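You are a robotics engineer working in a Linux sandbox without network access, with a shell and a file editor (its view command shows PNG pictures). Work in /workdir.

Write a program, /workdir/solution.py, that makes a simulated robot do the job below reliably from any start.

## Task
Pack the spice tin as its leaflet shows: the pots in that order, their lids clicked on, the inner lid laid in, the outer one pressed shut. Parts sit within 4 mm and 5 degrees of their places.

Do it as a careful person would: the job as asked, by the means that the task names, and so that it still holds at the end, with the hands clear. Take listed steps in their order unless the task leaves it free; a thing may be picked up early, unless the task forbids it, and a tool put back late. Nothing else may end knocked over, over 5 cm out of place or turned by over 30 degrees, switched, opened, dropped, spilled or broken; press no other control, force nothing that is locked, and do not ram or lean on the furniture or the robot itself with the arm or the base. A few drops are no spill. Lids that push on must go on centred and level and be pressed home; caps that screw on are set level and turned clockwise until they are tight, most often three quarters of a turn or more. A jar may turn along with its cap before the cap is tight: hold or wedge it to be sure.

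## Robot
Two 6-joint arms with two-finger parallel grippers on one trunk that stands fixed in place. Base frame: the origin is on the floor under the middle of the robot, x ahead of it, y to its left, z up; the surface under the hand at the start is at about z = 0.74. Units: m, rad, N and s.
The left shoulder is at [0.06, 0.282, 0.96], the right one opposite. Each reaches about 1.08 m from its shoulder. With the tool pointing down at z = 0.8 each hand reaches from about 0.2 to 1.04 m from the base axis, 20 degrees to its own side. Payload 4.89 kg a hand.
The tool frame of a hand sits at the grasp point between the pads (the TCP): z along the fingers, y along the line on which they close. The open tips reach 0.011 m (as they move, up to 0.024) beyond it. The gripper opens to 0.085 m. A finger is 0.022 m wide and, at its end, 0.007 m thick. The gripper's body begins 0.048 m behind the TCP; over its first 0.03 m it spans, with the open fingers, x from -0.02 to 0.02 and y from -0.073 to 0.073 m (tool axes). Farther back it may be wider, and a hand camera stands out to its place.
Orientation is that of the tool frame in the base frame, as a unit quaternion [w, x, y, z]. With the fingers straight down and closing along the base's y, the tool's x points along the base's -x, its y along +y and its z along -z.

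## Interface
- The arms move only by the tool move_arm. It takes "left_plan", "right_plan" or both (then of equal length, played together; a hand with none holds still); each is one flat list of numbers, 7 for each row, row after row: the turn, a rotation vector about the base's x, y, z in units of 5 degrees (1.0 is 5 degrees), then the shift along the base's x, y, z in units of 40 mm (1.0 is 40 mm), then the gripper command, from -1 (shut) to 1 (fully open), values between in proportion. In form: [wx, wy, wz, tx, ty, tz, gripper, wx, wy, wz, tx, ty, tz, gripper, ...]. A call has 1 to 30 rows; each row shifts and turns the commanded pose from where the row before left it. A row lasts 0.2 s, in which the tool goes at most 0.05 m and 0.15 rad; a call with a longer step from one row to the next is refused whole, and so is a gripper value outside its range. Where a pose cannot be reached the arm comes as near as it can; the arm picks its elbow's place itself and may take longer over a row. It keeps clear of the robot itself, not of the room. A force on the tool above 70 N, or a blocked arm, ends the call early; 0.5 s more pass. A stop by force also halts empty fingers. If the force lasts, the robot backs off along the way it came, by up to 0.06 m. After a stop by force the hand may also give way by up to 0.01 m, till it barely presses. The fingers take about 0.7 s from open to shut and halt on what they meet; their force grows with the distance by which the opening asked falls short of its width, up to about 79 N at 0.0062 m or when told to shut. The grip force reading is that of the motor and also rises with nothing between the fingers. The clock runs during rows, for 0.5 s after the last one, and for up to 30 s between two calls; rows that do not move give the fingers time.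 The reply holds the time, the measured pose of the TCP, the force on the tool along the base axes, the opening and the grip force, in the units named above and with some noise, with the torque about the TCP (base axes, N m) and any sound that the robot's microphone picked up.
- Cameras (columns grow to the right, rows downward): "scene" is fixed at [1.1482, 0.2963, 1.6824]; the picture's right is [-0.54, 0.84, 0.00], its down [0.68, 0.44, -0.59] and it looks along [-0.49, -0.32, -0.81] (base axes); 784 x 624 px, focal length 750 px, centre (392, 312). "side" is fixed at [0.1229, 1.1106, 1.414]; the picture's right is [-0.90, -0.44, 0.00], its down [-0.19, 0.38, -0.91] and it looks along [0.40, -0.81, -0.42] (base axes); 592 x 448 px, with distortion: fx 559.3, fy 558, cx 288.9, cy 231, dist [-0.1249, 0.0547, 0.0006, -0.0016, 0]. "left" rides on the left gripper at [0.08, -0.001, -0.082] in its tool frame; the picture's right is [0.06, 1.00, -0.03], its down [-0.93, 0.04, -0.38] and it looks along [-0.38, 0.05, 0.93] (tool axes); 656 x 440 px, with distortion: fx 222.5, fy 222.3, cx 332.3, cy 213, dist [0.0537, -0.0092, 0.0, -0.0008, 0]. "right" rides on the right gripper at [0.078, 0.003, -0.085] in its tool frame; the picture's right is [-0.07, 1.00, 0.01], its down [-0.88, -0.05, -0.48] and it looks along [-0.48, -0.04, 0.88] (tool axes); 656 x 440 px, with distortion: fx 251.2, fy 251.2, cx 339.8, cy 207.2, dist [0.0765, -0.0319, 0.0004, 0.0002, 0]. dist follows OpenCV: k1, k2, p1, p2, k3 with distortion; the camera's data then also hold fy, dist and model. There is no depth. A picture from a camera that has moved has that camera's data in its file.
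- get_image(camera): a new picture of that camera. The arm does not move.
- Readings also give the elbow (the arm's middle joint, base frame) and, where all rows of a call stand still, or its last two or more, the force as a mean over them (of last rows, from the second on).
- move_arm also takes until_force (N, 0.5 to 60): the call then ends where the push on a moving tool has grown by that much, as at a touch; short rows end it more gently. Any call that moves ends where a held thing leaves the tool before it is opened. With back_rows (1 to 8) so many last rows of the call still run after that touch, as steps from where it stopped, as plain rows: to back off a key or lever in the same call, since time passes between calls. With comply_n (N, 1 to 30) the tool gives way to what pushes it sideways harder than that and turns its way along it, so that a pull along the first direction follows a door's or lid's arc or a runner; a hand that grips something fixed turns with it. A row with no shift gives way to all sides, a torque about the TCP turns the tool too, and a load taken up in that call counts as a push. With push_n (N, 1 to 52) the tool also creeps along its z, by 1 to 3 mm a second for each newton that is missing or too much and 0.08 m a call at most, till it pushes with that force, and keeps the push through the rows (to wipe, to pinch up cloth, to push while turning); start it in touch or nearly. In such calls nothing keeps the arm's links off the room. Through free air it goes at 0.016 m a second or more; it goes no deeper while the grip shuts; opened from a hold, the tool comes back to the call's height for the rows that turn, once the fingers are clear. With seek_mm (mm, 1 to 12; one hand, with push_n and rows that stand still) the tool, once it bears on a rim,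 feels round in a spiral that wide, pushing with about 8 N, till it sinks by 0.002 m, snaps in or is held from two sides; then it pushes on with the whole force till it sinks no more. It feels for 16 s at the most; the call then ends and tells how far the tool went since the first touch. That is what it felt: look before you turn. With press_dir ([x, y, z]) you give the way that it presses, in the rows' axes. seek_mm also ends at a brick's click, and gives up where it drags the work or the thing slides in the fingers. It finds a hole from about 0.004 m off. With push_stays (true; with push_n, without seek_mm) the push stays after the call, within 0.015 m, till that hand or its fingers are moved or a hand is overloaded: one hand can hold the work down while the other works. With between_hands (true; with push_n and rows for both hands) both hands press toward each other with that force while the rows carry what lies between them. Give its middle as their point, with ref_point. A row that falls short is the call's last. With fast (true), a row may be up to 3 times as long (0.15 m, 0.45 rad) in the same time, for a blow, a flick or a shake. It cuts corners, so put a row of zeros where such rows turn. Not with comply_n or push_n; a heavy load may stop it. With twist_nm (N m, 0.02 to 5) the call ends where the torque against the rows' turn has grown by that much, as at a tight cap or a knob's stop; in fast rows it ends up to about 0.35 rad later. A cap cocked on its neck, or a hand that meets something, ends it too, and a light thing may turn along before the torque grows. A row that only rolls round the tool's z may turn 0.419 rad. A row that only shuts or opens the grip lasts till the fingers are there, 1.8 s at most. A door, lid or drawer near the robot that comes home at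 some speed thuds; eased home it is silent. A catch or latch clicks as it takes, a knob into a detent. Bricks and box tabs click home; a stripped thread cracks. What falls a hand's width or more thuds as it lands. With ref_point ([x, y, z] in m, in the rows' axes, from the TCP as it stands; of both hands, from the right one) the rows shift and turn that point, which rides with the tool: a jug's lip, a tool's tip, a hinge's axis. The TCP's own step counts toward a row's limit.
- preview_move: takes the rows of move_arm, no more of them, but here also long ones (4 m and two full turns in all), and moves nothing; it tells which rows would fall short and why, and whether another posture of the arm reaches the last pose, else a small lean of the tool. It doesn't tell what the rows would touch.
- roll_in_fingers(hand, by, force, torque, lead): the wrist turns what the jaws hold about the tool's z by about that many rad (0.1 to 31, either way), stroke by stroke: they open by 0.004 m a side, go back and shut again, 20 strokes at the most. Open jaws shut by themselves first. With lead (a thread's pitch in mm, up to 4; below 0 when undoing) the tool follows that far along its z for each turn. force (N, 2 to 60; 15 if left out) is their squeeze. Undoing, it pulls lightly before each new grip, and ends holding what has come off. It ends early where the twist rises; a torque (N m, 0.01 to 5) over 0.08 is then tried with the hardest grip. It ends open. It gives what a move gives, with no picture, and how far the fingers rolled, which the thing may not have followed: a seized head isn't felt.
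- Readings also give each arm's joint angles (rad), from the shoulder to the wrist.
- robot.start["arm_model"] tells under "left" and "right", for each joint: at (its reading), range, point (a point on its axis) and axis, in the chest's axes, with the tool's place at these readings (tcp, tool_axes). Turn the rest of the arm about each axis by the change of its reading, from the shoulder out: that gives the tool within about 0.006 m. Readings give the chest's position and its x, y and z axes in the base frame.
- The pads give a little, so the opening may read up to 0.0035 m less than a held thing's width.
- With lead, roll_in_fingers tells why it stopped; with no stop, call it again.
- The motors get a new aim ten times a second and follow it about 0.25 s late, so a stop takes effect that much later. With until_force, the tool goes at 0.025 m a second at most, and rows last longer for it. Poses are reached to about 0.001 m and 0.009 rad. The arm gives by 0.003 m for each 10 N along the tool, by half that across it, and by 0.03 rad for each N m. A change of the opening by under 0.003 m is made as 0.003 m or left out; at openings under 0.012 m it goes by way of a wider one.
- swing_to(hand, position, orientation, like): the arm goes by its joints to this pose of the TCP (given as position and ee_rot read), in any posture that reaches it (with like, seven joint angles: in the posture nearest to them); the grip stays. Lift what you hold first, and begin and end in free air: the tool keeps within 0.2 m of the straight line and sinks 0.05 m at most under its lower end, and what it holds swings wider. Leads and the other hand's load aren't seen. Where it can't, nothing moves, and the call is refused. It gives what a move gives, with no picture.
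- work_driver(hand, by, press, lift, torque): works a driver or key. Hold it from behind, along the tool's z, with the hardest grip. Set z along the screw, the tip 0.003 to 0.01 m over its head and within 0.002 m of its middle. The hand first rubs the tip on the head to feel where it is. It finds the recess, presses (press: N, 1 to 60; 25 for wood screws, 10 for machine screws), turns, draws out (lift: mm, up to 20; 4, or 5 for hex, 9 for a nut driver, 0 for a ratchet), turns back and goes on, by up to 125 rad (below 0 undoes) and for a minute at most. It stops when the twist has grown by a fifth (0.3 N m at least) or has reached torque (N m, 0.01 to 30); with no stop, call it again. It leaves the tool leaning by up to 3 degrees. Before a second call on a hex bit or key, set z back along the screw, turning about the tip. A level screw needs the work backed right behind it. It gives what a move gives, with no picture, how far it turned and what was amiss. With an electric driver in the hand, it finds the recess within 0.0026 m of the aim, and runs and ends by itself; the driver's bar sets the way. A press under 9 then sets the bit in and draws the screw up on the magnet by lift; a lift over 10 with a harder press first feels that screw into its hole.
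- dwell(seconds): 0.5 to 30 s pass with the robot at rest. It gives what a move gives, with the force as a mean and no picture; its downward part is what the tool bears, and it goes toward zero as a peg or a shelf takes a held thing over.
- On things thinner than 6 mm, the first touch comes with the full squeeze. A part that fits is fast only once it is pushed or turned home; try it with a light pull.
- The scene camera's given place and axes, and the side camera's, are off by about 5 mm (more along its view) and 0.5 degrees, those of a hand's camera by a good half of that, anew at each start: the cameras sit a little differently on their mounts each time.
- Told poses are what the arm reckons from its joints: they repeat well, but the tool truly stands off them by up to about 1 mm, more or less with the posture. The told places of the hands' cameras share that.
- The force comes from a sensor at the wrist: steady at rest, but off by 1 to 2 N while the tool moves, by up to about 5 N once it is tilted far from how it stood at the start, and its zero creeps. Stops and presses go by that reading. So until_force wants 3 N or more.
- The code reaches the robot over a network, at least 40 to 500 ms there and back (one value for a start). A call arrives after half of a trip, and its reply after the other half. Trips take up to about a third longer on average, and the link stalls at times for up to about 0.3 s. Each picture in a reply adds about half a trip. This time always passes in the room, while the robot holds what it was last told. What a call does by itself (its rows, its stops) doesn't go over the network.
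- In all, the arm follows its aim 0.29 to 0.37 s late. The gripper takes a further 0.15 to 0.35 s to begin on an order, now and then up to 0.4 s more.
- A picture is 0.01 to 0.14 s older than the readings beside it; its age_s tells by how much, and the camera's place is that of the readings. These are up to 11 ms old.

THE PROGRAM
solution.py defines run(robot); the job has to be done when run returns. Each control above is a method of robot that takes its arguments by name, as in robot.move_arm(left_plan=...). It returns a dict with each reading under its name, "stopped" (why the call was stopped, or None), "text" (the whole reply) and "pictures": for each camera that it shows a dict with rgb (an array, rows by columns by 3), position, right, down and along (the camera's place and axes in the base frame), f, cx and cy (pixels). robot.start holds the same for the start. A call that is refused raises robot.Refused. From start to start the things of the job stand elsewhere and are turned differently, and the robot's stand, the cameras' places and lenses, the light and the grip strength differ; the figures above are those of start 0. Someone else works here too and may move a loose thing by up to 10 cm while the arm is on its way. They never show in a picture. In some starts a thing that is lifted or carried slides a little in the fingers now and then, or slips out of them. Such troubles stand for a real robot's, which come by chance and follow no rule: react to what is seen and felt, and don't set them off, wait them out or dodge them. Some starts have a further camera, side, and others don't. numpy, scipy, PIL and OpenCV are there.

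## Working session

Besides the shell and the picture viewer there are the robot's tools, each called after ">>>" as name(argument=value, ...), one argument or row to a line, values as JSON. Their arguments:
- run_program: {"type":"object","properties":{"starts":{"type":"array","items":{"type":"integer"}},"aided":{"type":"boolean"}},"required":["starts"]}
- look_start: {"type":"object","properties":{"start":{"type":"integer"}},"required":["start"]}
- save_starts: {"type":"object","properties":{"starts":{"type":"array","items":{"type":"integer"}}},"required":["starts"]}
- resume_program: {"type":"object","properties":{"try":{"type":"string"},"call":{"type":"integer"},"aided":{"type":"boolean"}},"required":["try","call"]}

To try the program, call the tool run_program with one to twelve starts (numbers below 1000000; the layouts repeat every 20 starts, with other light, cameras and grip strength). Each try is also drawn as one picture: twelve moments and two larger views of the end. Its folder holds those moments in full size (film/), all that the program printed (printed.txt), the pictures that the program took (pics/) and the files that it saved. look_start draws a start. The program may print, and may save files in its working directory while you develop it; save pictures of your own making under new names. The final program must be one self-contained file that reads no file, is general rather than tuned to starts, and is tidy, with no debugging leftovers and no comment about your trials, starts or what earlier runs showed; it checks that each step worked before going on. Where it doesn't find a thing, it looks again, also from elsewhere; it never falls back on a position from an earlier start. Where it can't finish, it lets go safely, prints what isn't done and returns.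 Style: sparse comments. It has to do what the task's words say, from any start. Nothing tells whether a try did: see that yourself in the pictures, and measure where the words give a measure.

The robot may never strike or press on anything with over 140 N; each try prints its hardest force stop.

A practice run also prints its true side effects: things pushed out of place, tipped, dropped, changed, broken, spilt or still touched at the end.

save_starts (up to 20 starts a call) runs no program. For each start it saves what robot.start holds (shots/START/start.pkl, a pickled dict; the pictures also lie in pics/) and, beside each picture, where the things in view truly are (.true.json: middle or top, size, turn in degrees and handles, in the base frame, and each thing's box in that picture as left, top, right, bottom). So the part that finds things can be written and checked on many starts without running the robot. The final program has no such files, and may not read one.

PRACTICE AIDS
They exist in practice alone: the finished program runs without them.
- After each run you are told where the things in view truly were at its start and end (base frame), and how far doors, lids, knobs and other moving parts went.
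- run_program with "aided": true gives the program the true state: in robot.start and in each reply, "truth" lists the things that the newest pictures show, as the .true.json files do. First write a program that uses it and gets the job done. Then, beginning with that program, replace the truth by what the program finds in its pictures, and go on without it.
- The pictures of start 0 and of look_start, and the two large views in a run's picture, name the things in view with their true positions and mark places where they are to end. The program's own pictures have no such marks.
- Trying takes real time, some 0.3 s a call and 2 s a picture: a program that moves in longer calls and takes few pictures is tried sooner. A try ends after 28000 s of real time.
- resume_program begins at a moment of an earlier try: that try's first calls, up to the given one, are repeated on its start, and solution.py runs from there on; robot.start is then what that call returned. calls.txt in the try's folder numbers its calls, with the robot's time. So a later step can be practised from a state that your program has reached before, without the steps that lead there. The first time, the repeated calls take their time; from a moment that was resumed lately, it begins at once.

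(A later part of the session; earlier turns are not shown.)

>>> run_program(
  starts=[4,12,13,14,15,16,17,18,19,29],
  aided=true,
)

```text
start 4: the program ran to its end; ended at 757 s after 452 calls; force stops 0; side effects: none; picture: runs/015_start4/film.png
truly, at the start (base frame, m): round steel spice tin middle [0.735, 0.07, 0.785], turned 91.0 degrees; green cardamom pot middle [0.565, 0.11, 0.767], turned 91.0 degrees; brown cumin pot middle [0.688, 0.258, 0.767], turned 4.0 degrees; black mustard pot middle [0.796, 0.25, 0.767], turned -137.0 degrees; yellow turmeric pot middle [0.54, 0.029, 0.767], turned -52.0 degrees; red chilli pot middle [0.559, -0.05, 0.767], turned 131.0 degrees; orange lentil pot middle [0.543, 0.196, 0.767], turned -41.0 degrees; white salt pot middle [0.705, -0.057, 0.767], turned 133.0 degrees; clear inner lid middle [0.75, 0.374, 0.757], turned -113.0 degrees; clear pot lid middle [0.804, -0.049, 0.76], turned -179.0 degrees; clear pot lid middle [0.548, 0.289, 0.76], turned 49.0 degrees; clear pot lid middle [0.571, -0.119, 0.76], turned 128.0 degrees; clear pot lid middle [0.555, 0.371, 0.76], turned -77.0 degrees; clear pot lid middle [0.583, -0.186, 0.76], turned -28.0 degrees; clear pot lid middle [0.54, 0.475, 0.76], turned -20.0 degrees; clear pot lid middle [0.54, -0.285, 0.76], turned 100.0 degrees
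truly, at the end (base frame, m): round steel spice tin middle [0.736, 0.07, 0.785], turned 91.0 degrees; green cardamom pot middle [0.763, 0.118, 0.771], turned 167.0 degrees; brown cumin pot middle [0.791, 0.07, 0.771], turned 6.0 degrees; black mustard pot middle [0.763, 0.022, 0.771], turned 163.0 degrees; yellow turmeric pot middle [0.708, 0.022, 0.771], turned -139.0 degrees; red chilli pot middle [0.68, 0.071, 0.771], turned -15.0 degrees; orange lentil pot middle [0.708, 0.119, 0.771], turned 97.0 degrees; white salt pot middle [0.735, 0.072, 0.771], turned 117.0 degrees; clear inner lid middle [0.736, 0.07, 0.812], turned -128.0 degrees; clear pot lid middle [0.763, 0.022, 0.793], turned 152.0 degrees; clear pot lid middle [0.763, 0.118, 0.793], turned 111.0 degrees; clear pot lid middle [0.791, 0.07, 0.793], turned 129.0 degrees; clear pot lid middle [0.708, 0.119, 0.793], turned 13.0 degrees; clear pot lid middle [0.68, 0.071, 0.793], turned 123.0 degrees; clear pot lid middle [0.735, 0.072, 0.793], turned -140.0 degrees; clear pot lid middle [0.708, 0.022, 0.793], turned -62.0 degrees
The tin is packed and shut.
cpu 29 calls 452 time 756.5

start 12: the program ran to its end; ended at 772 s after 431 calls; force stops 0; side effects: none; picture: runs/015_start12/film.png
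truly, at the start (base frame, m): round steel spice tin middle [0.658, -0.059, 0.788], turned 78.0 degrees; yellow turmeric pot middle [0.482, 0.009, 0.77], turned -56.0 degrees; green cardamom pot middle [0.62, 0.068, 0.77], turned 116.0 degrees; black mustard pot middle [0.493, 0.078, 0.77], turned -152.0 degrees; red chilli pot middle [0.482, -0.146, 0.77], turned 117.0 degrees; brown cumin pot middle [0.594, -0.214, 0.77], turned 84.0 degrees; orange lentil pot middle [0.443, -0.059, 0.77], turned -128.0 degrees; white salt pot middle [0.705, 0.077, 0.77], turned -42.0 degrees; clear inner lid middle [0.663, 0.263, 0.761], turned 144.0 degrees; clear pot lid middle [0.675, -0.195, 0.763], turned 63.0 degrees; clear pot lid middle [0.505, 0.15, 0.763], turned 96.0 degrees; clear pot lid middle [0.462, -0.264, 0.763], turned 124.0 degrees; clear pot lid middle [0.502, 0.235, 0.763], turned 88.0 degrees; clear pot lid middle [0.429, -0.343, 0.763], turned -127.0 degrees; clear pot lid middle [0.527, 0.334, 0.763], turned -41.0 degrees; clear pot lid middle [0.434, -0.407, 0.763], turned -3.0 degrees
truly, at the end (base frame, m): round steel spice tin middle [0.658, -0.059, 0.788], turned 78.0 degrees; yellow turmeric pot middle [0.684, -0.012, 0.774], turned -26.0 degrees; green cardamom pot middle [0.711, -0.06, 0.774], turned 176.0 degrees; black mustard pot middle [0.685, -0.107, 0.774], turned 164.0 degrees; red chilli pot middle [0.629, -0.107, 0.774], turned -18.0 degrees; brown cumin pot middle [0.603, -0.06, 0.774], turned -110.0 degrees; orange lentil pot middle [0.63, -0.012, 0.774], turned -38.0 degrees; white salt pot middle [0.658, -0.059, 0.774], turned -58.0 degrees; clear inner lid middle [0.657, -0.059, 0.815], turned 114.0 degrees; clear pot lid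 middle [0.685, -0.107, 0.796], turned -72.0 degrees; clear pot lid middle [0.711, -0.06, 0.796], turned 96.0 degrees; clear pot lid middle [0.603, -0.06, 0.796], turned -71.0 degrees; clear pot lid middle [0.684, -0.012, 0.796], turned 133.0 degrees; clear pot lid middle [0.629, -0.107, 0.796], turned 128.0 degrees; clear pot lid middle [0.63, -0.012, 0.796], turned 125.0 degrees; clear pot lid middle [0.658, -0.059, 0.796], turned 42.0 degrees
packing pot 1: the fingers missed the black pot
The tin is packed and shut.
cpu 31 calls 431 time 771.7

start 13: the program ran to its end; ended at 880 s after 485 calls; force stops 0; side effects: none; picture: runs/015_start13/film.png
truly, at the start (base frame, m): round steel spice tin middle [0.824, -0.018, 0.794], turned 102.0 degrees; green cardamom pot middle [0.591, 0.081, 0.771], turned -83.0 degrees; brown cumin pot middle [0.767, 0.14, 0.775], turned 160.0 degrees; black mustard pot middle [0.626, 0.008, 0.775], turned -128.0 degrees; yellow turmeric pot middle [0.873, 0.146, 0.775], turned 8.0 degrees; red chilli pot middle [0.658, -0.167, 0.775], turned 92.0 degrees; orange lentil pot middle [0.646, -0.079, 0.775], turned 129.0 degrees; white salt pot middle [0.78, -0.202, 0.775], turned -22.0 degrees; clear inner lid middle [0.798, 0.285, 0.765], turned -75.0 degrees; clear pot lid middle [0.862, -0.169, 0.767], turned -112.0 degrees; clear pot lid middle [0.657, 0.154, 0.767], turned -79.0 degrees; clear pot lid middle [0.643, -0.263, 0.767], turned -95.0 degrees; clear pot lid middle [0.657, 0.242, 0.767], turned 41.0 degrees; clear pot lid middle [0.675, -0.325, 0.767], turned -117.0 degrees; clear pot lid middle [0.632, 0.323, 0.767], turned -17.0 degrees; clear pot lid middle [0.651, -0.412, 0.767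], turned -6.0 degrees
truly, at the end (base frame, m): round steel spice tin middle [0.825, -0.017, 0.794], turned 102.0 degrees; green cardamom pot middle [0.855, 0.035, 0.779], turned 13.0 degrees; brown cumin pot middle [0.883, -0.017, 0.779], turned 173.0 degrees; black mustard pot middle [0.853, -0.068, 0.779], turned -156.0 degrees; yellow turmeric pot middle [0.796, -0.067, 0.779], turned -100.0 degrees; red chilli pot middle [0.767, -0.017, 0.779], turned -105.0 degrees; orange lentil pot middle [0.796, 0.033, 0.779], turned -129.0 degrees; white salt pot middle [0.826, -0.016, 0.779], turned -1.0 degrees; clear inner lid middle [0.826, -0.018, 0.822], turned -91.0 degrees; clear pot lid middle [0.853, -0.068, 0.802], turned -126.0 degrees; clear pot lid middle [0.883, -0.017, 0.802], turned -62.0 degrees; clear pot lid middle [0.767, -0.017, 0.802], turned 54.0 degrees; clear pot lid middle [0.855, 0.035, 0.802], turned 149.0 degrees; clear pot lid middle [0.796, -0.067, 0.802], turned 154.0 degrees; clear pot lid middle [0.796, 0.033, 0.802], turned 147.0 degrees; clear pot lid middle [0.826, -0.016, 0.802], turned 83.0 degrees
clicking the lid onto pot 3: the pot lid slipped out of the fingers
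The tin is packed and shut.
cpu 27 calls 485 time 879.7

start 14: the program ran to its end; ended at 761 s after 417 calls; force stops 0; side effects: none; picture: runs/015_start14/film.png
truly, at the start (base frame, m): round steel spice tin middle [0.628, -0.096, 0.79], turned -111.0 degrees; yellow turmeric pot middle [0.665, 0.09, 0.772], turned 18.0 degrees; red chilli pot middle [0.73, 0.078, 0.772], turned 37.0 degrees; brown cumin pot middle [0.589, -0.243, 0.772], turned 164.0 degrees; black mustard pot middle [0.517, 0.004, 0.772], turned -49.0 degrees; orange lentil pot middle [0.522, 0.073, 0.772], turned -149.0 degrees; green cardamom pot middle [0.496, -0.079, 0.772], turned 178.0 degrees; white salt pot middle [0.474, -0.168, 0.772], turned 99.0 degrees; clear inner lid middle [0.712, 0.211, 0.763], turned -2.0 degrees; clear pot lid middle [0.697, -0.269, 0.765], turned -84.0 degrees; clear pot lid middle [0.515, 0.151, 0.765], turned 20.0 degrees; clear pot lid middle [0.478, -0.247, 0.765], turned 3.0 degrees; clear pot lid middle [0.535, 0.251, 0.765], turned 85.0 degrees; clear pot lid middle [0.473, -0.333, 0.765], turned 134.0 degrees; clear pot lid middle [0.578, 0.306, 0.765], turned 134.0 degrees; clear pot lid middle [0.439, -0.423, 0.765], turned -133.0 degrees
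truly, at the end (base frame, m): round steel spice tin middle [0.629, -0.096, 0.79], turned -110.0 degrees; yellow turmeric pot middle [0.656, -0.049, 0.776], turned 47.0 degrees; red chilli pot middle [0.684, -0.096, 0.776], turned 9.0 degrees; brown cumin pot middle [0.657, -0.143, 0.776], turned 75.0 degrees; black mustard pot middle [0.601, -0.143, 0.776], turned -164.0 degrees; orange lentil pot middle [0.573, -0.097, 0.776], turned -14.0 degrees; green cardamom pot middle [0.601, -0.049, 0.776], turned -73.0 degrees; white salt pot middle [0.629, -0.097, 0.776], turned 97.0 degrees; clear inner lid middle [0.629, -0.096, 0.817], turned -17.0 degrees; clear pot lid middle [0.657, -0.143, 0.798], turned -143.0 degrees; clear pot lid middle [0.656, -0.049, 0.798], turned 82.0 degrees; clear pot lid middle [0.684, -0.096, 0.798], turned 20.0 degrees; clear pot lid middle [0.601, -0.049, 0.798], turned -108.0 degrees; clear pot lid middle [0.573, -0.097, 0.798], turned -58.0 degrees; clear pot lid middle [0.629, -0.097, 0.798], turned -46.0 degrees; clear pot lid middle [0.601, -0.143, 0.798], turned 138.0 degrees
The tin is packed and shut.
cpu 30 calls 417 time 761.0

start 15: the program ran to its end; ended at 779 s after 405 calls; force stops 0; side effects: none; picture: runs/015_start15/film.png
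truly, at the start (base frame, m): round steel spice tin middle [0.768, -0.093, 0.783], turned 85.0 degrees; red chilli pot middle [0.627, -0.194, 0.763], turned 177.0 degrees; yellow turmeric pot middle [0.854, 0.068, 0.763], turned 40.0 degrees; black mustard pot middle [0.757, 0.043, 0.763], turned -68.0 degrees; orange lentil pot middle [0.73, -0.244, 0.763], turned 24.0 degrees; brown cumin pot middle [0.6, -0.119, 0.763], turned -126.0 degrees; green cardamom pot middle [0.642, 0.05, 0.763], turned -136.0 degrees; white salt pot middle [0.637, -0.058, 0.763], turned 119.0 degrees; clear inner lid middle [0.834, 0.201, 0.753], turned -131.0 degrees; clear pot lid middle [0.815, -0.284, 0.756], turned 153.0 degrees; clear pot lid middle [0.634, 0.129, 0.756], turned -171.0 degrees; clear pot lid middle [0.593, -0.301, 0.756], turned 141.0 degrees; clear pot lid middle [0.667, 0.196, 0.756], turned -16.0 degrees; clear pot lid middle [0.584, -0.384, 0.756], turned 84.0 degrees; clear pot lid middle [0.684, 0.277, 0.756], turned 10.0 degrees; clear pot lid middle [0.56, -0.449, 0.756], turned -33.0 degrees
truly, at the end (base frame, m): round steel spice tin middle [0.768, -0.093, 0.782], turned 85.0 degrees; red chilli pot middle [0.798, -0.042, 0.768], turned -104.0 degrees; yellow turmeric pot middle [0.828, -0.093, 0.768], turned 12.0 degrees; black mustard pot middle [0.799, -0.144, 0.768], turned 158.0 degrees; orange lentil pot middle [0.739, -0.143, 0.768], turned -128.0 degrees; brown cumin pot middle [0.71, -0.093, 0.768], turned -157.0 degrees; green cardamom pot middle [0.739, -0.043, 0.768], turned -45.0 degrees; white salt pot middle [0.768, -0.093, 0.768], turned 134.0 degrees; clear inner lid middle [0.768, -0.093, 0.812], turned -161.0 degrees; clear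 pot lid middle [0.799, -0.144, 0.791], turned 93.0 degrees; clear pot lid middle [0.828, -0.093, 0.791], turned 174.0 degrees; clear pot lid middle [0.71, -0.093, 0.791], turned -55.0 degrees; clear pot lid middle [0.798, -0.042, 0.791], turned 43.0 degrees; clear pot lid middle [0.739, -0.143, 0.791], turned -6.0 degrees; clear pot lid middle [0.739, -0.043, 0.791], turned -171.0 degrees; clear pot lid middle [0.768, -0.093, 0.791], turned 12.0 degrees
The tin is packed and shut.
cpu 28 calls 405 time 778.7

start 16: the program ran to its end; ended at 731 s after 426 calls; force stops 0; side effects: none; picture: runs/015_start16/film.png
truly, at the start (base frame, m): round steel spice tin middle [0.813, -0.04, 0.782], turned 89.0 degrees; brown cumin pot middle [0.636, 0.095, 0.764], turned 159.0 degrees; yellow turmeric pot middle [0.785, 0.13, 0.764], turned 48.0 degrees; green cardamom pot middle [0.657, -0.164, 0.764], turned -12.0 degrees; red chilli pot middle [0.889, 0.132, 0.764], turned 80.0 degrees; orange lentil pot middle [0.65, -0.081, 0.764], turned -98.0 degrees; black mustard pot middle [0.635, 0.002, 0.764], turned 60.0 degrees; white salt pot middle [0.774, -0.186, 0.764], turned 170.0 degrees; clear inner lid middle [0.826, 0.307, 0.755], turned 179.0 degrees; clear pot lid middle [0.871, -0.206, 0.757], turned -111.0 degrees; clear pot lid middle [0.647, 0.164, 0.757], turned 95.0 degrees; clear pot lid middle [0.633, -0.232, 0.757], turned -31.0 degrees; clear pot lid middle [0.648, 0.251, 0.757], turned 58.0 degrees; clear pot lid middle [0.641, -0.296, 0.757], turned 57.0 degrees; clear pot lid middle [0.665, 0.356, 0.757], turned 135.0 degrees; clear pot lid middle [0.656, -0.368, 0.757], turned -131.0 degrees
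truly, at the end (base frame, m): round steel spice tin middle [0.815, -0.039, 0.782], turned 89.0 degrees; brown cumin pot middle [0.841, 0.007, 0.768], turned -127.0 degrees; yellow turmeric pot middle [0.868, -0.04, 0.768], turned 18.0 degrees; green cardamom pot middle [0.841, -0.087, 0.768], turned -102.0 degrees; red chilli pot middle [0.787, -0.087, 0.768], turned -24.0 degrees; orange lentil pot middle [0.76, -0.04, 0.768], turned 68.0 degrees; black mustard pot middle [0.786, 0.007, 0.768], turned 149.0 degrees; white salt pot middle [0.814, -0.039, 0.768], turned 154.0 degrees; clear inner lid middle [0.814, -0.039, 0.809], turned 149.0 degrees; clear pot lid middle [0.841, -0.087, 0.789], turned -171.0 degrees; clear pot lid middle [0.868, -0.04, 0.789], turned 80.0 degrees; clear pot lid middle [0.76, -0.04, 0.789], turned 119.0 degrees; clear pot lid middle [0.841, 0.007, 0.789], turned 103.0 degrees; clear pot lid middle [0.787, -0.087, 0.789], turned -47.0 degrees; clear pot lid middle [0.786, 0.007, 0.789], turned -46.0 degrees; clear pot lid middle [0.814, -0.039, 0.789], turned -86.0 degrees
The tin is packed and shut.
cpu 28 calls 426 time 730.6

start 17: the program ran to its end; ended at 884 s after 443 calls; force stops 0; side effects: none; picture: runs/015_start17/film.png
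truly, at the start (base frame, m): round steel spice tin middle [0.669, 0.025, 0.782], turned 102.0 degrees; black mustard pot middle [0.649, -0.108, 0.763], turned -113.0 degrees; brown cumin pot middle [0.504, 0.127, 0.763], turned -112.0 degrees; orange lentil pot middle [0.739, 0.167, 0.763], turned -33.0 degrees; yellow turmeric pot middle [0.53, 0.048, 0.763], turned -118.0 degrees; red chilli pot middle [0.531, -0.104, 0.763], turned 13.0 degrees; green cardamom pot middle [0.514, -0.025, 0.763], turned 100.0 degrees; white salt pot middle [0.634, 0.158, 0.763], turned 144.0 degrees; clear inner lid middle [0.687, 0.319, 0.753], turned 131.0 degrees; clear pot lid middle [0.725, -0.107, 0.756], turned 178.0 degrees; clear pot lid middle [0.524, 0.237, 0.756], turned 148.0 degrees; clear pot lid middle [0.508, -0.195, 0.756], turned 92.0 degrees; clear pot lid middle [0.501, 0.329, 0.756], turned -12.0 degrees; clear pot lid middle [0.515, -0.274, 0.756], turned 67.0 degrees; clear pot lid middle [0.496, 0.41, 0.756], turned 73.0 degrees; clear pot lid middle [0.532, -0.352, 0.756], turned 58.0 degrees
truly, at the end (base frame, m): round steel spice tin middle [0.67, 0.025, 0.782], turned 102.0 degrees; black mustard pot middle [0.698, 0.074, 0.767], turned -112.0 degrees; brown cumin pot middle [0.727, 0.025, 0.767], turned -97.0 degrees; orange lentil pot middle [0.698, -0.026, 0.767], turned -123.0 degrees; yellow turmeric pot middle [0.64, -0.025, 0.767], turned 152.0 degrees; red chilli pot middle [0.613, 0.024, 0.767], turned 179.0 degrees; green cardamom pot middle [0.642, 0.074, 0.767], turned 174.0 degrees; white salt pot middle [0.669, 0.025, 0.767], turned -172.0 degrees; clear inner lid middle [0.67, 0.024, 0.81], turned 116.0 degrees; clear pot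 lid middle [0.698, -0.026, 0.79], turned 163.0 degrees; clear pot lid middle [0.727, 0.025, 0.79], turned 134.0 degrees; clear pot lid middle [0.613, 0.024, 0.79], turned -134.0 degrees; clear pot lid middle [0.698, 0.074, 0.79], turned 18.0 degrees; clear pot lid middle [0.64, -0.025, 0.79], turned -37.0 degrees; clear pot lid middle [0.642, 0.074, 0.79], turned -138.0 degrees; clear pot lid middle [0.669, 0.025, 0.79], turned 133.0 degrees
The tin is packed and shut.
cpu 30 calls 443 time 884.0

start 18: the program ran to its end; ended at 886 s after 470 calls; force stops 0; side effects: none; picture: runs/015_start18/film.png
truly, at the start (base frame, m): round steel spice tin middle [0.747, 0.086, 0.79], turned 113.0 degrees; orange lentil pot middle [0.602, 0.087, 0.771], turned 25.0 degrees; black mustard pot middle [0.604, 0.017, 0.771], turned 37.0 degrees; red chilli pot middle [0.756, -0.07, 0.771], turned -97.0 degrees; brown cumin pot middle [0.57, 0.18, 0.771], turned -29.0 degrees; yellow turmeric pot middle [0.704, 0.262, 0.771], turned 124.0 degrees; green cardamom pot middle [0.82, 0.229, 0.771], turned -170.0 degrees; white salt pot middle [0.63, -0.048, 0.771], turned -57.0 degrees; clear inner lid middle [0.747, 0.388, 0.761], turned -131.0 degrees; clear pot lid middle [0.843, -0.098, 0.764], turned -149.0 degrees; clear pot lid middle [0.581, 0.271, 0.764], turned 51.0 degrees; clear pot lid middle [0.63, -0.134, 0.764], turned 118.0 degrees; clear pot lid middle [0.56, 0.339, 0.764], turned -148.0 degrees; clear pot lid middle [0.624, -0.256, 0.764], turned -50.0 degrees; clear pot lid middle [0.561, 0.442, 0.764], turned 32.0 degrees; clear pot lid middle [0.644, -0.347, 0.764], turned -163.0 degrees
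truly, at the end (base frame, m): round steel spice tin middle [0.75, 0.087, 0.79], turned 113.0 degrees; orange lentil pot middle [0.777, 0.136, 0.775], turned 105.0 degrees; black mustard pot middle [0.805, 0.087, 0.775], turned -39.0 degrees; red chilli pot middle [0.777, 0.037, 0.775], turned -113.0 degrees; brown cumin pot middle [0.72, 0.038, 0.775], turned -135.0 degrees; yellow turmeric pot middle [0.691, 0.087, 0.775], turned -48.0 degrees; green cardamom pot middle [0.72, 0.136, 0.775], turned -76.0 degrees; white salt pot middle [0.748, 0.086, 0.775], turned -45.0 degrees; clear inner lid middle [0.75, 0.087, 0.818], turned -162.0 degrees; clear pot lid middle [0.777, 0.037, 0.798], turned 151.0 degrees; clear pot lid middle [0.805, 0.087, 0.798], turned 38.0 degrees; clear pot lid middle [0.691, 0.087, 0.798], turned -92.0 degrees; clear pot lid middle [0.777, 0.136, 0.798], turned -102.0 degrees; clear pot lid middle [0.72, 0.038, 0.798], turned -138.0 degrees; clear pot lid middle [0.72, 0.136, 0.798], turned 113.0 degrees; clear pot lid middle [0.748, 0.086, 0.798], turned -73.0 degrees
finding the kit: the mat was not where the camera saw it
The tin is packed and shut.
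cpu 44 calls 470 time 886.1

start 19: the program ran to its end; ended at 1038 s after 500 calls; force stops 0; side effects: none; picture: runs/015_start19/film.png
truly, at the start (base frame, m): round steel spice tin middle [0.755, -0.046, 0.78], turned 108.0 degrees; orange lentil pot middle [0.69, -0.171, 0.763], turned 88.0 degrees; red chilli pot middle [0.575, -0.134, 0.763], turned -159.0 degrees; brown cumin pot middle [0.793, 0.123, 0.763], turned 76.0 degrees; yellow turmeric pot middle [0.582, -0.062, 0.763], turned -39.0 degrees; black mustard pot middle [0.566, 0.112, 0.763], turned 62.0 degrees; green cardamom pot middle [0.72, 0.148, 0.763], turned 180.0 degrees; white salt pot middle [0.567, 0.004, 0.763], turned 170.0 degrees; clear inner lid middle [0.744, 0.287, 0.753], turned 178.0 degrees; clear pot lid middle [0.81, -0.208, 0.755], turned 27.0 degrees; clear pot lid middle [0.583, 0.176, 0.755], turned 14.0 degrees; clear pot lid middle [0.59, -0.217, 0.755], turned 136.0 degrees; clear pot lid middle [0.57, 0.286, 0.755], turned 73.0 degrees; clear pot lid middle [0.571, -0.29, 0.755], turned 24.0 degrees; clear pot lid middle [0.6, 0.351, 0.755], turned -180.0 degrees; clear pot lid middle [0.566, -0.409, 0.755], turned 32.0 degrees
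truly, at the end (base frame, m): round steel spice tin middle [0.74, 0.001, 0.78], turned 108.0 degrees; orange lentil pot middle [0.767, 0.048, 0.766], turned 138.0 degrees; red chilli pot middle [0.795, 0.001, 0.766], turned 163.0 degrees; brown cumin pot middle [0.769, -0.047, 0.766], turned -30.0 degrees; yellow turmeric pot middle [0.713, -0.047, 0.766], turned -111.0 degrees; black mustard pot middle [0.685, 0.001, 0.766], turned -103.0 degrees; green cardamom pot middle [0.713, 0.047, 0.766], turned -11.0 degrees; white salt pot middle [0.74, 0.001, 0.766], turned -179.0 degrees; clear inner lid middle [0.74, 0.001, 0.807], turned 163.0 degrees; clear pot lid middle [0.769, -0.047, 0.788], turned -32.0 degrees; clear pot lid middle [0.795, 0.001, 0.788], turned 15.0 degrees; clear pot lid middle [0.685, 0.001, 0.788], turned -57.0 degrees; clear pot lid middle [0.767, 0.048, 0.788], turned 120.0 degrees; clear pot lid middle [0.713, -0.047, 0.788], turned -81.0 degrees; clear pot lid middle [0.713, 0.047, 0.788], turned -12.0 degrees; clear pot lid middle [0.74, 0.001, 0.788], turned 108.0 degrees
finding the kit: the mat was not where the camera saw it
The tin is packed and shut.
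cpu 45 calls 500 time 1038.2

start 29: the program ran to its end; ended at 835 s after 442 calls; force stops 0; side effects: none; picture: runs/015_start29/film.png
truly, at the start (base frame, m): round steel spice tin middle [0.677, 0.048, 0.79], turned 110.0 degrees; orange lentil pot middle [0.645, 0.207, 0.771], turned -105.0 degrees; yellow turmeric pot middle [0.527, -0.031, 0.771], turned -61.0 degrees; green cardamom pot middle [0.731, 0.191, 0.771], turned -45.0 degrees; black mustard pot middle [0.655, -0.103, 0.771], turned 176.0 degrees; red chilli pot middle [0.495, 0.05, 0.771], turned 74.0 degrees; brown cumin pot middle [0.519, -0.102, 0.771], turned -54.0 degrees; white salt pot middle [0.489, 0.138, 0.771], turned -27.0 degrees; clear inner lid middle [0.664, 0.338, 0.761], turned -54.0 degrees; clear pot lid middle [0.766, -0.093, 0.764], turned 18.0 degrees; clear pot lid middle [0.472, 0.222, 0.764], turned 156.0 degrees; clear pot lid middle [0.555, -0.168, 0.764], turned -150.0 degrees; clear pot lid middle [0.458, 0.309, 0.764], turned -155.0 degrees; clear pot lid middle [0.57, -0.269, 0.764], turned 27.0 degrees; clear pot lid middle [0.477, 0.402, 0.764], turned -43.0 degrees; clear pot lid middle [0.562, -0.342, 0.764], turned 174.0 degrees
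truly, at the end (base frame, m): round steel spice tin middle [0.677, 0.048, 0.79], turned 110.0 degrees; orange lentil pot middle [0.707, 0.099, 0.775], turned -15.0 degrees; yellow turmeric pot middle [0.736, 0.048, 0.775], turned -104.0 degrees; green cardamom pot middle [0.707, -0.003, 0.775], turned -135.0 degrees; black mustard pot middle [0.648, -0.003, 0.775], turned 14.0 degrees; red chilli pot middle [0.618, 0.048, 0.775], turned -74.0 degrees; brown cumin pot middle [0.647, 0.1, 0.775], turned 52.0 degrees; white salt pot middle [0.678, 0.048, 0.775], turned -29.0 degrees; clear inner lid middle [0.678, 0.047, 0.82], turned -69.0 degrees; clear pot lid middle [0.707, -0.003, 0.799], turned -56.0 degrees; clear pot lid middle [0.707, 0.099, 0.799], turned -127.0 degrees; clear pot lid middle [0.736, 0.048, 0.799], turned -151.0 degrees; clear pot lid middle [0.647, 0.1, 0.799], turned -50.0 degrees; clear pot lid middle [0.618, 0.048, 0.799], turned -168.0 degrees; clear pot lid middle [0.678, 0.048, 0.799], turned -118.0 degrees; clear pot lid middle [0.648, -0.003, 0.799], turned 130.0 degrees
The tin is packed and shut.
cpu 28 calls 442 time 835.4
```

```bash
cd /workdir && ls && ls runs | tail -15 && wc -l src/* && cat build.sh
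```

```text
build.sh
pics
runs
shots
solution.py
src
start0
tmp
014_start2
014_start4
014_start6
014_start7
014_start9
015_start12
015_start13
015_start14
015_start15
015_start16
015_start17
015_start18
015_start19
015_start29
015_start4
  221 src/a_geometry.py
   98 src/b_fit.py
  103 src/c_find.py
   74 src/d_leaflet.py
  132 src/e_hand.py
  308 src/f_table.py
  441 src/g_pack.py
   72 src/z_dev.py
 1449 total
#!/bin/bash
cd /workdir
if [ "$1" = dev ]; then cat src/[a-z]_*.py > solution.py; else cat src/[a-y]_*.py > solution.py; fi
python -c "import ast;ast.parse(open('/workdir/solution.py').read())" && wc -l solution.py
```

```bash
cd /workdir && cat src/e_hand.py src/f_table.py
```

```text
# ---------------------------------------------------------------- the arms

Posture = namedtuple("Posture", "bearing forearm stretch roll")
WIDE_OPEN = 0.085


def attitude(yaw, lean=0.0):
    """Fingers down, turned about the vertical and tipped about the line on which they close."""
    return turn([0, 0, yaw]) @ turn([0, -lean, 0]) @ DOWN


def reading_pose(reading, side):
    return np.array(reading[f"{side}_position"]), Rotation.from_quat(np.roll(reading[f"{side}_ee_rot"], -1)).as_matrix()


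class Hand:
    """One arm. Rows count from the commanded pose, so that is kept track of as aim and aim_tool."""

    def __init__(self, robot, side):
        self.robot, self.side, self.reading = robot, side, robot.start
        self.outward = 1 if side == "left" else -1
        self.shoulder = np.add(robot.start["arm_model"][side]["point"][0], robot.start["chest position"])
        self.opening, self.held, self.lost = self.gap, None, None
        self.reset_aim()
        self.mount = Mount(robot.start["pictures"][side], self.aim, self.aim_tool)
        self.lane = self.outward * min(0.24, self.outward * self.aim[1])
        bearing = self.posture(self.aim, self.aim_tool).bearing
        self.berth = self.shoulder + turn([0, 0, bearing]) @ [0.33, -self.outward * 0.134, 0.14]

    @property
    def tcp(self):
        return np.array(self.reading[f"{self.side}_position"])

    @property
    def gap(self):
        return self.reading[f"{self.side}_finger_gap"]

    @property
    def force(self):
        return np.array(self.reading[f"{self.side}_contact_force"])

    @property
    def heard_snap(self):
        return any(word in str(self.reading.get("heard")) for word in ("snap", "click"))

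    def reset_aim(self):
        self.aim, self.aim_tool = reading_pose(self.reading, self.side)
        self.checks = 0.5

    def check_aim(self):
        """Averages a reading taken in free air into the commanded pose."""
        tcp, tool = reading_pose(self.reading, self.side)
        self.checks = 1 if np.linalg.norm(tcp - self.aim) > 3 * MM else min(self.checks + 1, 5)
        self.aim = self.aim + (tcp - self.aim) / self.checks
        self.aim_tool = turn(Rotation.from_matrix(tool @ self.aim_tool.T).as_rotvec() / self.checks) @ self.aim_tool

    def posture(self, tcp, tool):
        wrist = tcp - 0.242 * tool[:, 2] - self.shoulder
        bearing = np.arctan2(wrist[1], wrist[0]) + self.outward * np.arcsin(min(1.0, 0.134 / np.hypot(*wrist[:2])))
        sideways = heading(bearing + np.pi / 2)
        link = np.cross(tool[:, 2], sideways)
        forearm = wrist - 0.1 * link / np.linalg.norm(link) + self.outward * 0.134 * sideways
        return Posture(bearing, forearm + self.shoulder, np.linalg.norm(forearm),
                       np.arctan2(link @ tool[:, 1], -link @ tool[:, 0]))

    def load(self, pose=None):
        """The held thing in the base frame."""
        tcp, tool = pose or reading_pose(self.reading, self.side)
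        return self.held.copy(tcp + tool @ self.held.foot, tool @ self.held.axis)

    def hold(self, thing, pose=None):
        tcp, tool = pose or reading_pose(self.reading, self.side)
        self.held = thing.copy(tool.T @ (thing.foot - tcp), tool.T @ thing.axis)

    def rows_to(self, tcp, tool, step):
        """Rows along a straight line, turning the way that stays within the last joint's range."""
        yaws, tips = [], []
        for pose in ((self.aim, self.aim_tool), (tcp, tool)):
            posture = self.posture(*pose)
            yaws.append(posture.bearing - posture.roll)
            tips.append(Rotation.from_matrix(pose[1] @ attitude(yaws[-1]).T).as_rotvec())
        shift, yaw, tip = tcp - self.aim, yaws[1] - yaws[0], tips[1] - tips[0]
        count = int(np.ceil(max(np.linalg.norm(shift) / step, np.linalg.norm(tip + UP * yaw) / 0.13) - 1e-3))
        rows = []
        for share in np.arange(1, count + 1) / max(count, 1):
            turned = turn(tips[0] + share * tip) @ attitude(yaws[0] + share * yaw)
            spin = Rotation.from_matrix(turned @ self.aim_tool.T).as_rotvec(degrees=True)
            rows.append([*spin / 5, *shift / count / 0.04])
            self.aim, self.aim_tool = self.aim + shift / count, turned
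        return rows

    def play(self, rows, rest=0, **options):
        """Runs rows; tells whether they were stopped."""
        rows = [[*row, 2 * self.opening / WIDE_OPEN - 1] for row in rows + [[0.0] * 6] * max(rest, not rows)]
        for first in range(0, len(rows), 30):
            plan = np.clip(rows[first:first + 30], -9, [9] * 6 + [1]).ravel().tolist()
            try:
                self.reading = self.robot.move_arm(**{f"{self.side}_plan": plan}, **options)
            except self.robot.Refused as refusal:
                self.reset_aim()
                raise Trouble(f"a move was refused: {refusal}")
            stopped = self.reading["stopped"] or ""
            if self.held and (self.gap < self.held.width - 0.008 or "left the tool" in stopped):
                self.reset_aim()
                self.held, self.lost = None, self.load()
                raise Trouble(f"the {self.lost} slipped out of the fingers")
            if stopped:
                self.reset_aim()
                return True
        return False

    def go(self, *poses, step=0.04):
        """Moves through free air."""
        stopped = self.play([row for tcp, tool in poses for row in self.rows_to(tcp, tool, step)], rest=1)
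        if stopped:
            raise Trouble(f"the {self.side} hand {self.reading['stopped']}")
        self.check_aim()
        if np.linalg.norm(self.tcp - poses[-1][0]) > 0.01:
            raise Trouble(f"the {self.side} hand fell short of its place")

    def feel(self, tcp, force=4.0, step=2 * MM):
        """Moves slowly; tells whether something was touched."""
        return self.play(self.rows_to(tcp, self.aim_tool, step), until_force=force)

    def set_jaws(self, opening):
        self.opening = opening
        self.play([], rest=4)

    def look(self):
        return View(self.robot.get_image(camera=self.side)["pictures"][self.side], self.mount, self.gap)


# ---------------------------------------------------------------- what stands where

TABLE_HEIGHT = 0.74
MAT_THICKNESS = 0.01
LEAST_SCORE = {"tin": 0.25, "pot": 0.55, "pot lid": 0.38, "capped pot": 0.45, "inner lid": 0.35, "outer lid": 0.3}


class Table:
    """Both hands and all that they have found out about the work place."""

    def __init__(self, robot):
        self.hands = [Hand(robot, "right"), Hand(robot, "left")]
        self.mat, self.unit = TABLE_HEIGHT + MAT_THICKNESS, MM
        self.tin = self.leaflet = self.mat_outline = None
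        self.loose, self.packed, self.fitted = [], [], []
        self.tones = {spice: tone(colour) for spice, colour in SPICES.items()}
        self.edges = {hand: hand.outward * hand.lane + 0.1 for hand in self.hands}

    @property
    def things(self):
        return self.loose + self.packed + self.fitted + [self.tin] * (self.tin is not None)

    def reaches(self, hand, tcp, tool):
        """Whether the arm gets there, clear of the other hand and without its forearm straying far past the kit."""
        posture = hand.posture(tcp, tool)
        other = next(other.berth for other in self.hands if other is not hand)
        spare = min(0.803 - posture.stretch, (2.85 - abs(posture.roll)) / 10,
                    self.edges[hand] + 0.055 - hand.outward * posture.forearm[1], hand.outward * (tcp - other)[1] - 0.03,
                    apart(other, tcp) - 0.2, apart(other, tcp - 0.24 * tool[:, 2]) - 0.2)
        # A carry that has begun may use up some of the reserve that it was planned with.
        return spare > (-0.008 if hand.held else 0.0)

    def clearance(self, hand, tcp, tool, gap, obstacles):
        points = gripper_points(round(gap, 3), tuple(hand.mount.place)) @ tool.T + tcp
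        margins = [thing.distance(points).min() for thing in obstacles if apart(thing.foot, tcp) < thing.radius + 0.15]
        if self.leaflet:
            margins.append(self.leaflet.distance(points).min() - 0.015)
        return min(margins + [self.edges[hand] + 0.1 - np.max(hand.outward * points[:, 1])])

    def hover(self, hand, tcp, tool):
        """The same place, just high enough for the hand and its load to pass over everything."""
        highest = max([self.mat + 0.075] + [thing.top[2] for thing in self.things])
        hang = 0.026
        if hand.held:
            load = hand.load((np.zeros(3), tool))
            hang = max(hang, load.slant - load.foot[2])
        return at_height(tcp, highest + hang + 0.012)

    def travel(self, hand, tcp, tool):
        for other in self.hands:
            if other is not hand and np.linalg.norm(other.aim - other.berth) > 0.02:
                other.go(*self.route(other, other.berth, DOWN))
        hand.go(*self.route(hand, np.array(tcp, float), tool))

    def route(self, hand, tcp, tool):
        ends = [(hand.aim, hand.aim_tool), (tcp, tool)]
        return [(at_height(place, max(place[2], self.hover(hand, place, turned)[2])), turned)
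                for place, turned in ends] + ends[1:]

    def vantage(self, hand, point, tool, rise):
        """A pose within reach, turned as little as may be, from which the camera sees this point well; or None."""
        for yaw in np.radians([0, 30, -30, 60, -60, 100, -100]):
            turned = turn(UP * yaw) @ tool
            ray = turned @ hand.mount.axes @ [0, -0.36, 1] - 0.4 * UP
            height = (self.hover(hand, point, turned) + turned @ hand.mount.place - point)[2] + rise
            ideal = point + ray * height / ray[2] - turned @ hand.mount.place
            for offset in disc(0, 0, 0.1 + rise / 2):
                tcp = ideal + [*offset, 0]
                if self.reaches(hand, tcp, turned) and self.clearance(hand, tcp, turned, hand.gap, []) > 0:
                    return tcp, turned
        return None

    def look_over(self, point, rise, hands=None):
        """A picture of the place round a point, by whichever hand gets there; or None."""
        for lean in np.radians([0, 15, 30]):
            for hand in hands or sorted(self.hands, key=lambda hand: apart(hand.shoulder, point)):
                pose = self.vantage(hand, point, attitude(0.0, lean), rise)
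                if pose:
                    self.travel(hand, *pose)
                    return hand.look()
        return None

    def survey(self):
        views = []
        for hand in self.hands:
            hand.opening = WIDE_OPEN
            for x in (0.56, 0.67, 0.78):
                self.travel(hand, [x, hand.lane, self.mat + 0.3], DOWN)
                views.append(hand.look())
        return views

    def sweep(self, *first):
        """Closer pictures of these points and then of the whole mat, each taken when it is asked for."""
        places = [self.tin.foot + [x, y, 0] for y in (0.0, -0.2, 0.2, -0.35, 0.35) for x in (-0.19, 0.03)]
        for rise, place in chain(product((0.12, 0.04), first), product((0.12, 0.04), places)):
            view = self.look_over(place, rise)
            if view:
                yield view

    def has_room(self, thing):
        """Whether a loose thing could be there: before the leaflet, and beside or upon the tin and its contents."""
        if self.leaflet and self.leaflet.distance(thing.foot[None])[0] < 0:
            return False
        if thing.kind == "tin" or not self.tin:
            return True
        inside = apart(thing.foot, self.tin.foot) + thing.radius < self.tin.radius + 0.005
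        for other in self.packed + self.fitted + [self.tin] * (not inside):
            distance = apart(thing.foot, other.foot) / (thing.radius + other.radius)
            alike = other.kind == thing.kind or other.kind == "capped pot" and "pot" in thing.kind
            below = thing.foot[2] + thing.slant < other.level(other.shape.body - 6)[2]
            if distance < 0.8 and below or distance < 0.25 and alike:
                return False
        return True

    def sightings(self, view, kind, around=None, reach=None):
        """The loose things of one kind that a picture shows round a point, at about its height."""
        like = Thing(kind, at_height(view.tcp, self.mat) if around is None else around, self.unit)
        found = []
        for score, thing in spot(view, like, reach or view.place[2] - self.mat, 10 if "pot" in kind else 3):
            if score > LEAST_SCORE[kind] and self.has_room(thing) and all(
                    apart(thing.foot, other.foot) > 1.6 * thing.radius for other in found):
                thing.score = score
                found.append(thing)
        return found

    def guess_scale(self, views):
        def fitness(unit):
            scores = [score for view in views[1::3]
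                      for score, _ in spot(view, Thing("pot", at_height(view.tcp, self.mat), unit), 0.3, 4, rise=0.0)]
            return sum(sorted(scores)[-5:])

        self.unit = max(np.arange(0.92, 1.25, 0.04) * MM, key=fitness)
        pots = [pot for view in views[1::3] for pot in self.sightings(view, "pot") if pot.score > 0.7]
        if len(pots) < 3:
            raise Trouble("the pots were not found")
        fit(pots, views, np.array([9, 9, 6, 6, 4, 4, 2, 2]) * MM, rise=0.01, lean=0.05, scale=0.04,
            mounts=[hand.mount for hand in self.hands])
        self.unit, self.mat = pots[0].unit, np.percentile([pot.foot[2] for pot in pots], 60)

    def take_stock(self, views):
        tins = [tin for view in views for tin in self.sightings(view, "tin")]
        if not tins:
            raise Trouble("the tin was not found")
        self.tin = max(tins, key=lambda tin: sum(other.score for other in tins if apart(tin.foot, other.foot) < 0.01))
        facing = [view for view in views if view.tcp[0] > self.tin.foot[0] - 0.12]
        self.leaflet = find_leaflet(facing or views, self.tin)[1]
        self.loose = self.find_pots(views)
        for view in views:
            for kind in ("outer lid", "inner lid", "pot lid"):
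                self.review(view, kind)
        sure = [thing for thing in self.things if thing.score > LEAST_SCORE[thing.kind] + 0.1]
        for hand in self.hands:
            self.edges[hand] = max(self.edges[hand], *[hand.outward * thing.foot[1] + thing.radius for thing in sure])
        self.mat_outline = ConvexHull([thing.foot[:2] + offset for thing in sure if thing.kind != "pot"
                                       for offset in disc(0, 0, 0.6 * thing.radius)]).equations

    def find_pots(self, views):
        """All seven pots, told apart by their colours; more pictures are taken till none is missing."""
        pots, tones = [], []
        for count, view in enumerate(chain(views, self.sweep()), 1):
            for pot in self.sightings(view, "pot"):
                if all(apart(pot.foot, other.foot) > 1.3 * pot.radius for other in pots):
                    pots.append(pot)
                    tones.append([])
                same = np.argmin([apart(pot.foot, other.foot) for other in pots])
                pots[same] = max(pot, pots[same], key=lambda pot: pot.score)
                tones[same].append(spice_tone(view, pot))
            if count >= len(views) and len(pots) >= len(SPICES):
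                costs = np.array([np.sum((np.median(seen, 0) - tone(list(SPICES.values()))) ** 2, 1) + 0.02 / len(seen)
                                  for seen in tones])
                rows, columns = linear_sum_assignment(costs)
                if costs[rows, columns].max() < 0.15:
                    for row, column in zip(rows, columns):
                        pots[row].spice = list(SPICES)[column]
                        self.tones[pots[row].spice] = np.median(tones[row], 0)
                    return [pots[row] for row in rows]
        raise Trouble("not all the pots were found")

    def review(self, view, kind, around=None, reach=None):
        """Brings the list of loose things up to date from a picture; returns those that it shows."""
        found = []
        for thing in self.sightings(view, kind, around, reach):
            if apart(thing.foot, self.tin.foot) < 0.6 and not (kind == "pot lid" and any(
                    other.kind != kind and apart(thing.foot, other.foot) < other.radius
                    and support(view, other)[0] > 0.2 for other in self.loose)):
                found.append(thing)
        if kind == "pot":
            found = self.name_pots(view, found)
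        elif kind != "pot lid":
            found = found[:1]
        for thing in found:
            same = [other for other in self.loose if str(other) == str(thing)
                    and (kind != "pot lid" or apart(thing.foot, other.foot) < 1.5 * thing.radius)]
            thing.score = max([thing.score] + [other.score for other in same])
            self.loose = [other for other in self.loose if other not in same] + [thing]
        return found

    def search(self, like, *first):
        """Looks till one more thing like this is known, on the table or in the tin."""
        def known():
            return sum(str(thing) == str(like) for thing in self.loose)

        before = known()
        for view in self.sweep(*first):
            self.review(view, like.kind)
            if known() == before and support(view, self.tin)[1] > 0.5:
                for height in (TIN_FLOOR, 22, 38, TIN_LEDGE, 66):
                    self.review(view, like.kind, self.tin.level(height), self.tin.radius + like.radius / 2)
                    if known() > before:
                        break
            if known() > before:
                return
        raise Trouble(f"the {like} was not found")

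    def name_pots(self, view, pots):
        taken = [thing.spice for thing in self.packed + [hand.held for hand in self.hands if hand.held]]
        spices = [spice for spice in SPICES if spice not in taken]
        costs = np.zeros((len(pots), len(spices)))
        for row, pot in enumerate(pots):
            there = [other.spice for other in self.loose if apart(pot.foot, other.foot) < pot.radius / 2]
            costs[row] = [np.linalg.norm(spice_tone(view, pot) - self.tones[spice]) - 0.1 * (spice in there) for spice in spices]
        for row, column in zip(*linear_sum_assignment(np.minimum(costs, 0.25))):
            if costs[row, column] < 0.25:
                pots[row].spice = spices[column]
        return [pot for pot in pots if pot.spice]

    def free_spots(self, radius, near):
        """Places on the mat with that much room round them, the nearest first."""
        steps = np.arange(-0.45, 0.45, 0.015)
        spots = np.stack(np.meshgrid(steps, steps, 0.0), -1).reshape(-1, 3) + at_height(self.tin.foot, self.mat)
        spots = spots[np.max(spots[:, :2] @ self.mat_outline[:, :2].T + self.mat_outline[:, 2], 1) < -0.02]
        for thing in self.things:
            spots = spots[np.hypot(*(spots - thing.foot).T[:2]) > thing.radius + radius]
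        return sorted(spots, key=lambda spot: apart(spot, near))

    def calibrate(self, hand, views):
        """Finds how the camera really sits: from views with the wrist turned, and a touch of the mat."""
        middle = at_height(self.tin.foot + [-0.09, hand.outward * 0.1, 0], self.mat + 0.15)
        while hand.posture(middle, DOWN).stretch > 0.77:
            middle += at_height(hand.shoulder - middle, 0) * 0.02
        views = [view for view in views if view.mount is hand.mount]
        bearing = hand.posture(middle, DOWN).bearing
        for yaw, shift in ((-2.1, 0.0), (0.0, 0.0), (2.1, 0.0), (2.1, -0.08)):
            self.travel(hand, middle + [shift, 0, 0], attitude(bearing - hand.outward * yaw))
            views.append(hand.look())
        things = [thing.copy() for thing in self.things if apart(thing.foot, middle) < 0.25]
        fit(things, views, np.array([8, 6, 6, 4, 4, 2]) * MM, rise=0.005, lean=0.1, scale=0.02, mounts=[hand.mount])
        things = [thing for thing in things
                  if all(score > 0.3 for score, share in (support(view, thing) for view in views[-4:]) if share > 0.7)]
        fit(things, views, np.array([3, 2, 2, 1, 1]) * MM, rise=0.005, lean=0.1, scale=0.02, mounts=[hand.mount])
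        if len(things) < 3:
            raise Trouble(f"the {hand.side} camera could not be calibrated")
        self.unit = things[0].unit
        for view in views[-4:]:
            for kind in ("pot", "pot lid"):
                self.review(view, kind)
        heights = np.array([thing.foot[2] for thing in things])
        seen_at = np.median(heights[heights > np.percentile(heights, 75) - 3 * MM])
        felt_at = self.touch_mat(hand, middle)
        if abs(felt_at - seen_at) > 0.012:
            raise Trouble("the mat was not where the camera saw it")
        hand.mount.error[:3] += hand.mount.axes.T @ [0, 0, seen_at - felt_at]
        hand.mount.calibrated = True
        for thing in self.things:
            thing.foot[2] += felt_at - self.mat
            thing.unit = self.unit
        self.mat = self.tin.foot[2] = felt_at

    def touch_mat(self, hand, near):
        hand.opening = 0.0
        for spot in self.free_spots(0.025, near):
            tcp, tool = spot + UP * tip_reach(0.0), attitude(0.0)
            if self.reaches(hand, tcp + UP * 0.1, tool) and self.clearance(hand, tcp, tool, 0.0, self.things) > 0.008:
                self.travel(hand, self.hover(hand, tcp, tool), tool)
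                hand.feel(tcp + UP * 0.015, step=5 * MM)
                hand.feel(tcp - UP * 0.02)
                height = hand.tcp[2] - tip_reach(0.0)
                hand.go((self.hover(hand, tcp, tool), tool))
                return height
        raise Trouble("no free place was found on the mat")

    def read_leaflet(self):
        """The spices in the order of the steps: round the ring, then the middle."""
        readings = []
        for distance, place in ((0.34, (0.12, 0.3)), (0.3, (0.2, 0.15)), (0.36, (0.0, 0.3)), (0.27, (0.1, 0.15))):
            view = self.face_leaflet(distance, place)
            likeness, leaflet = find_leaflet([view], self.tin) if view else (0.0, None)
            if likeness > 0.65:
                self.leaflet = leaflet
                ring = read_order(view, leaflet, FROM_ABOVE)
                if ring and ring in readings + [read_order(view, leaflet, STEP_ICONS)]:
                    return ring
                readings.append(ring)
        raise Trouble("the leaflet could not be read")

    def face_leaflet(self, distance, place):
        target = self.leaflet.at([place])[0]
        for aside in (0.0, 0.2, -0.2, 0.4, -0.4, 0.6, -0.6):
            tool = attitude(self.leaflet.pose[3] + aside, np.radians(45))
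            for hand in sorted(self.hands, key=lambda hand: apart(hand.shoulder, target)):
                tcp = target - tool @ (distance * hand.mount.axes @ [0, -0.33, 0.94] + hand.mount.place)
                if self.reaches(hand, tcp, tool) and self.clearance(hand, tcp, tool, WIDE_OPEN, self.things) > 0.01:
                    hand.opening = WIDE_OPEN
                    self.travel(hand, tcp, tool)
                    return hand.look()
        return None
```

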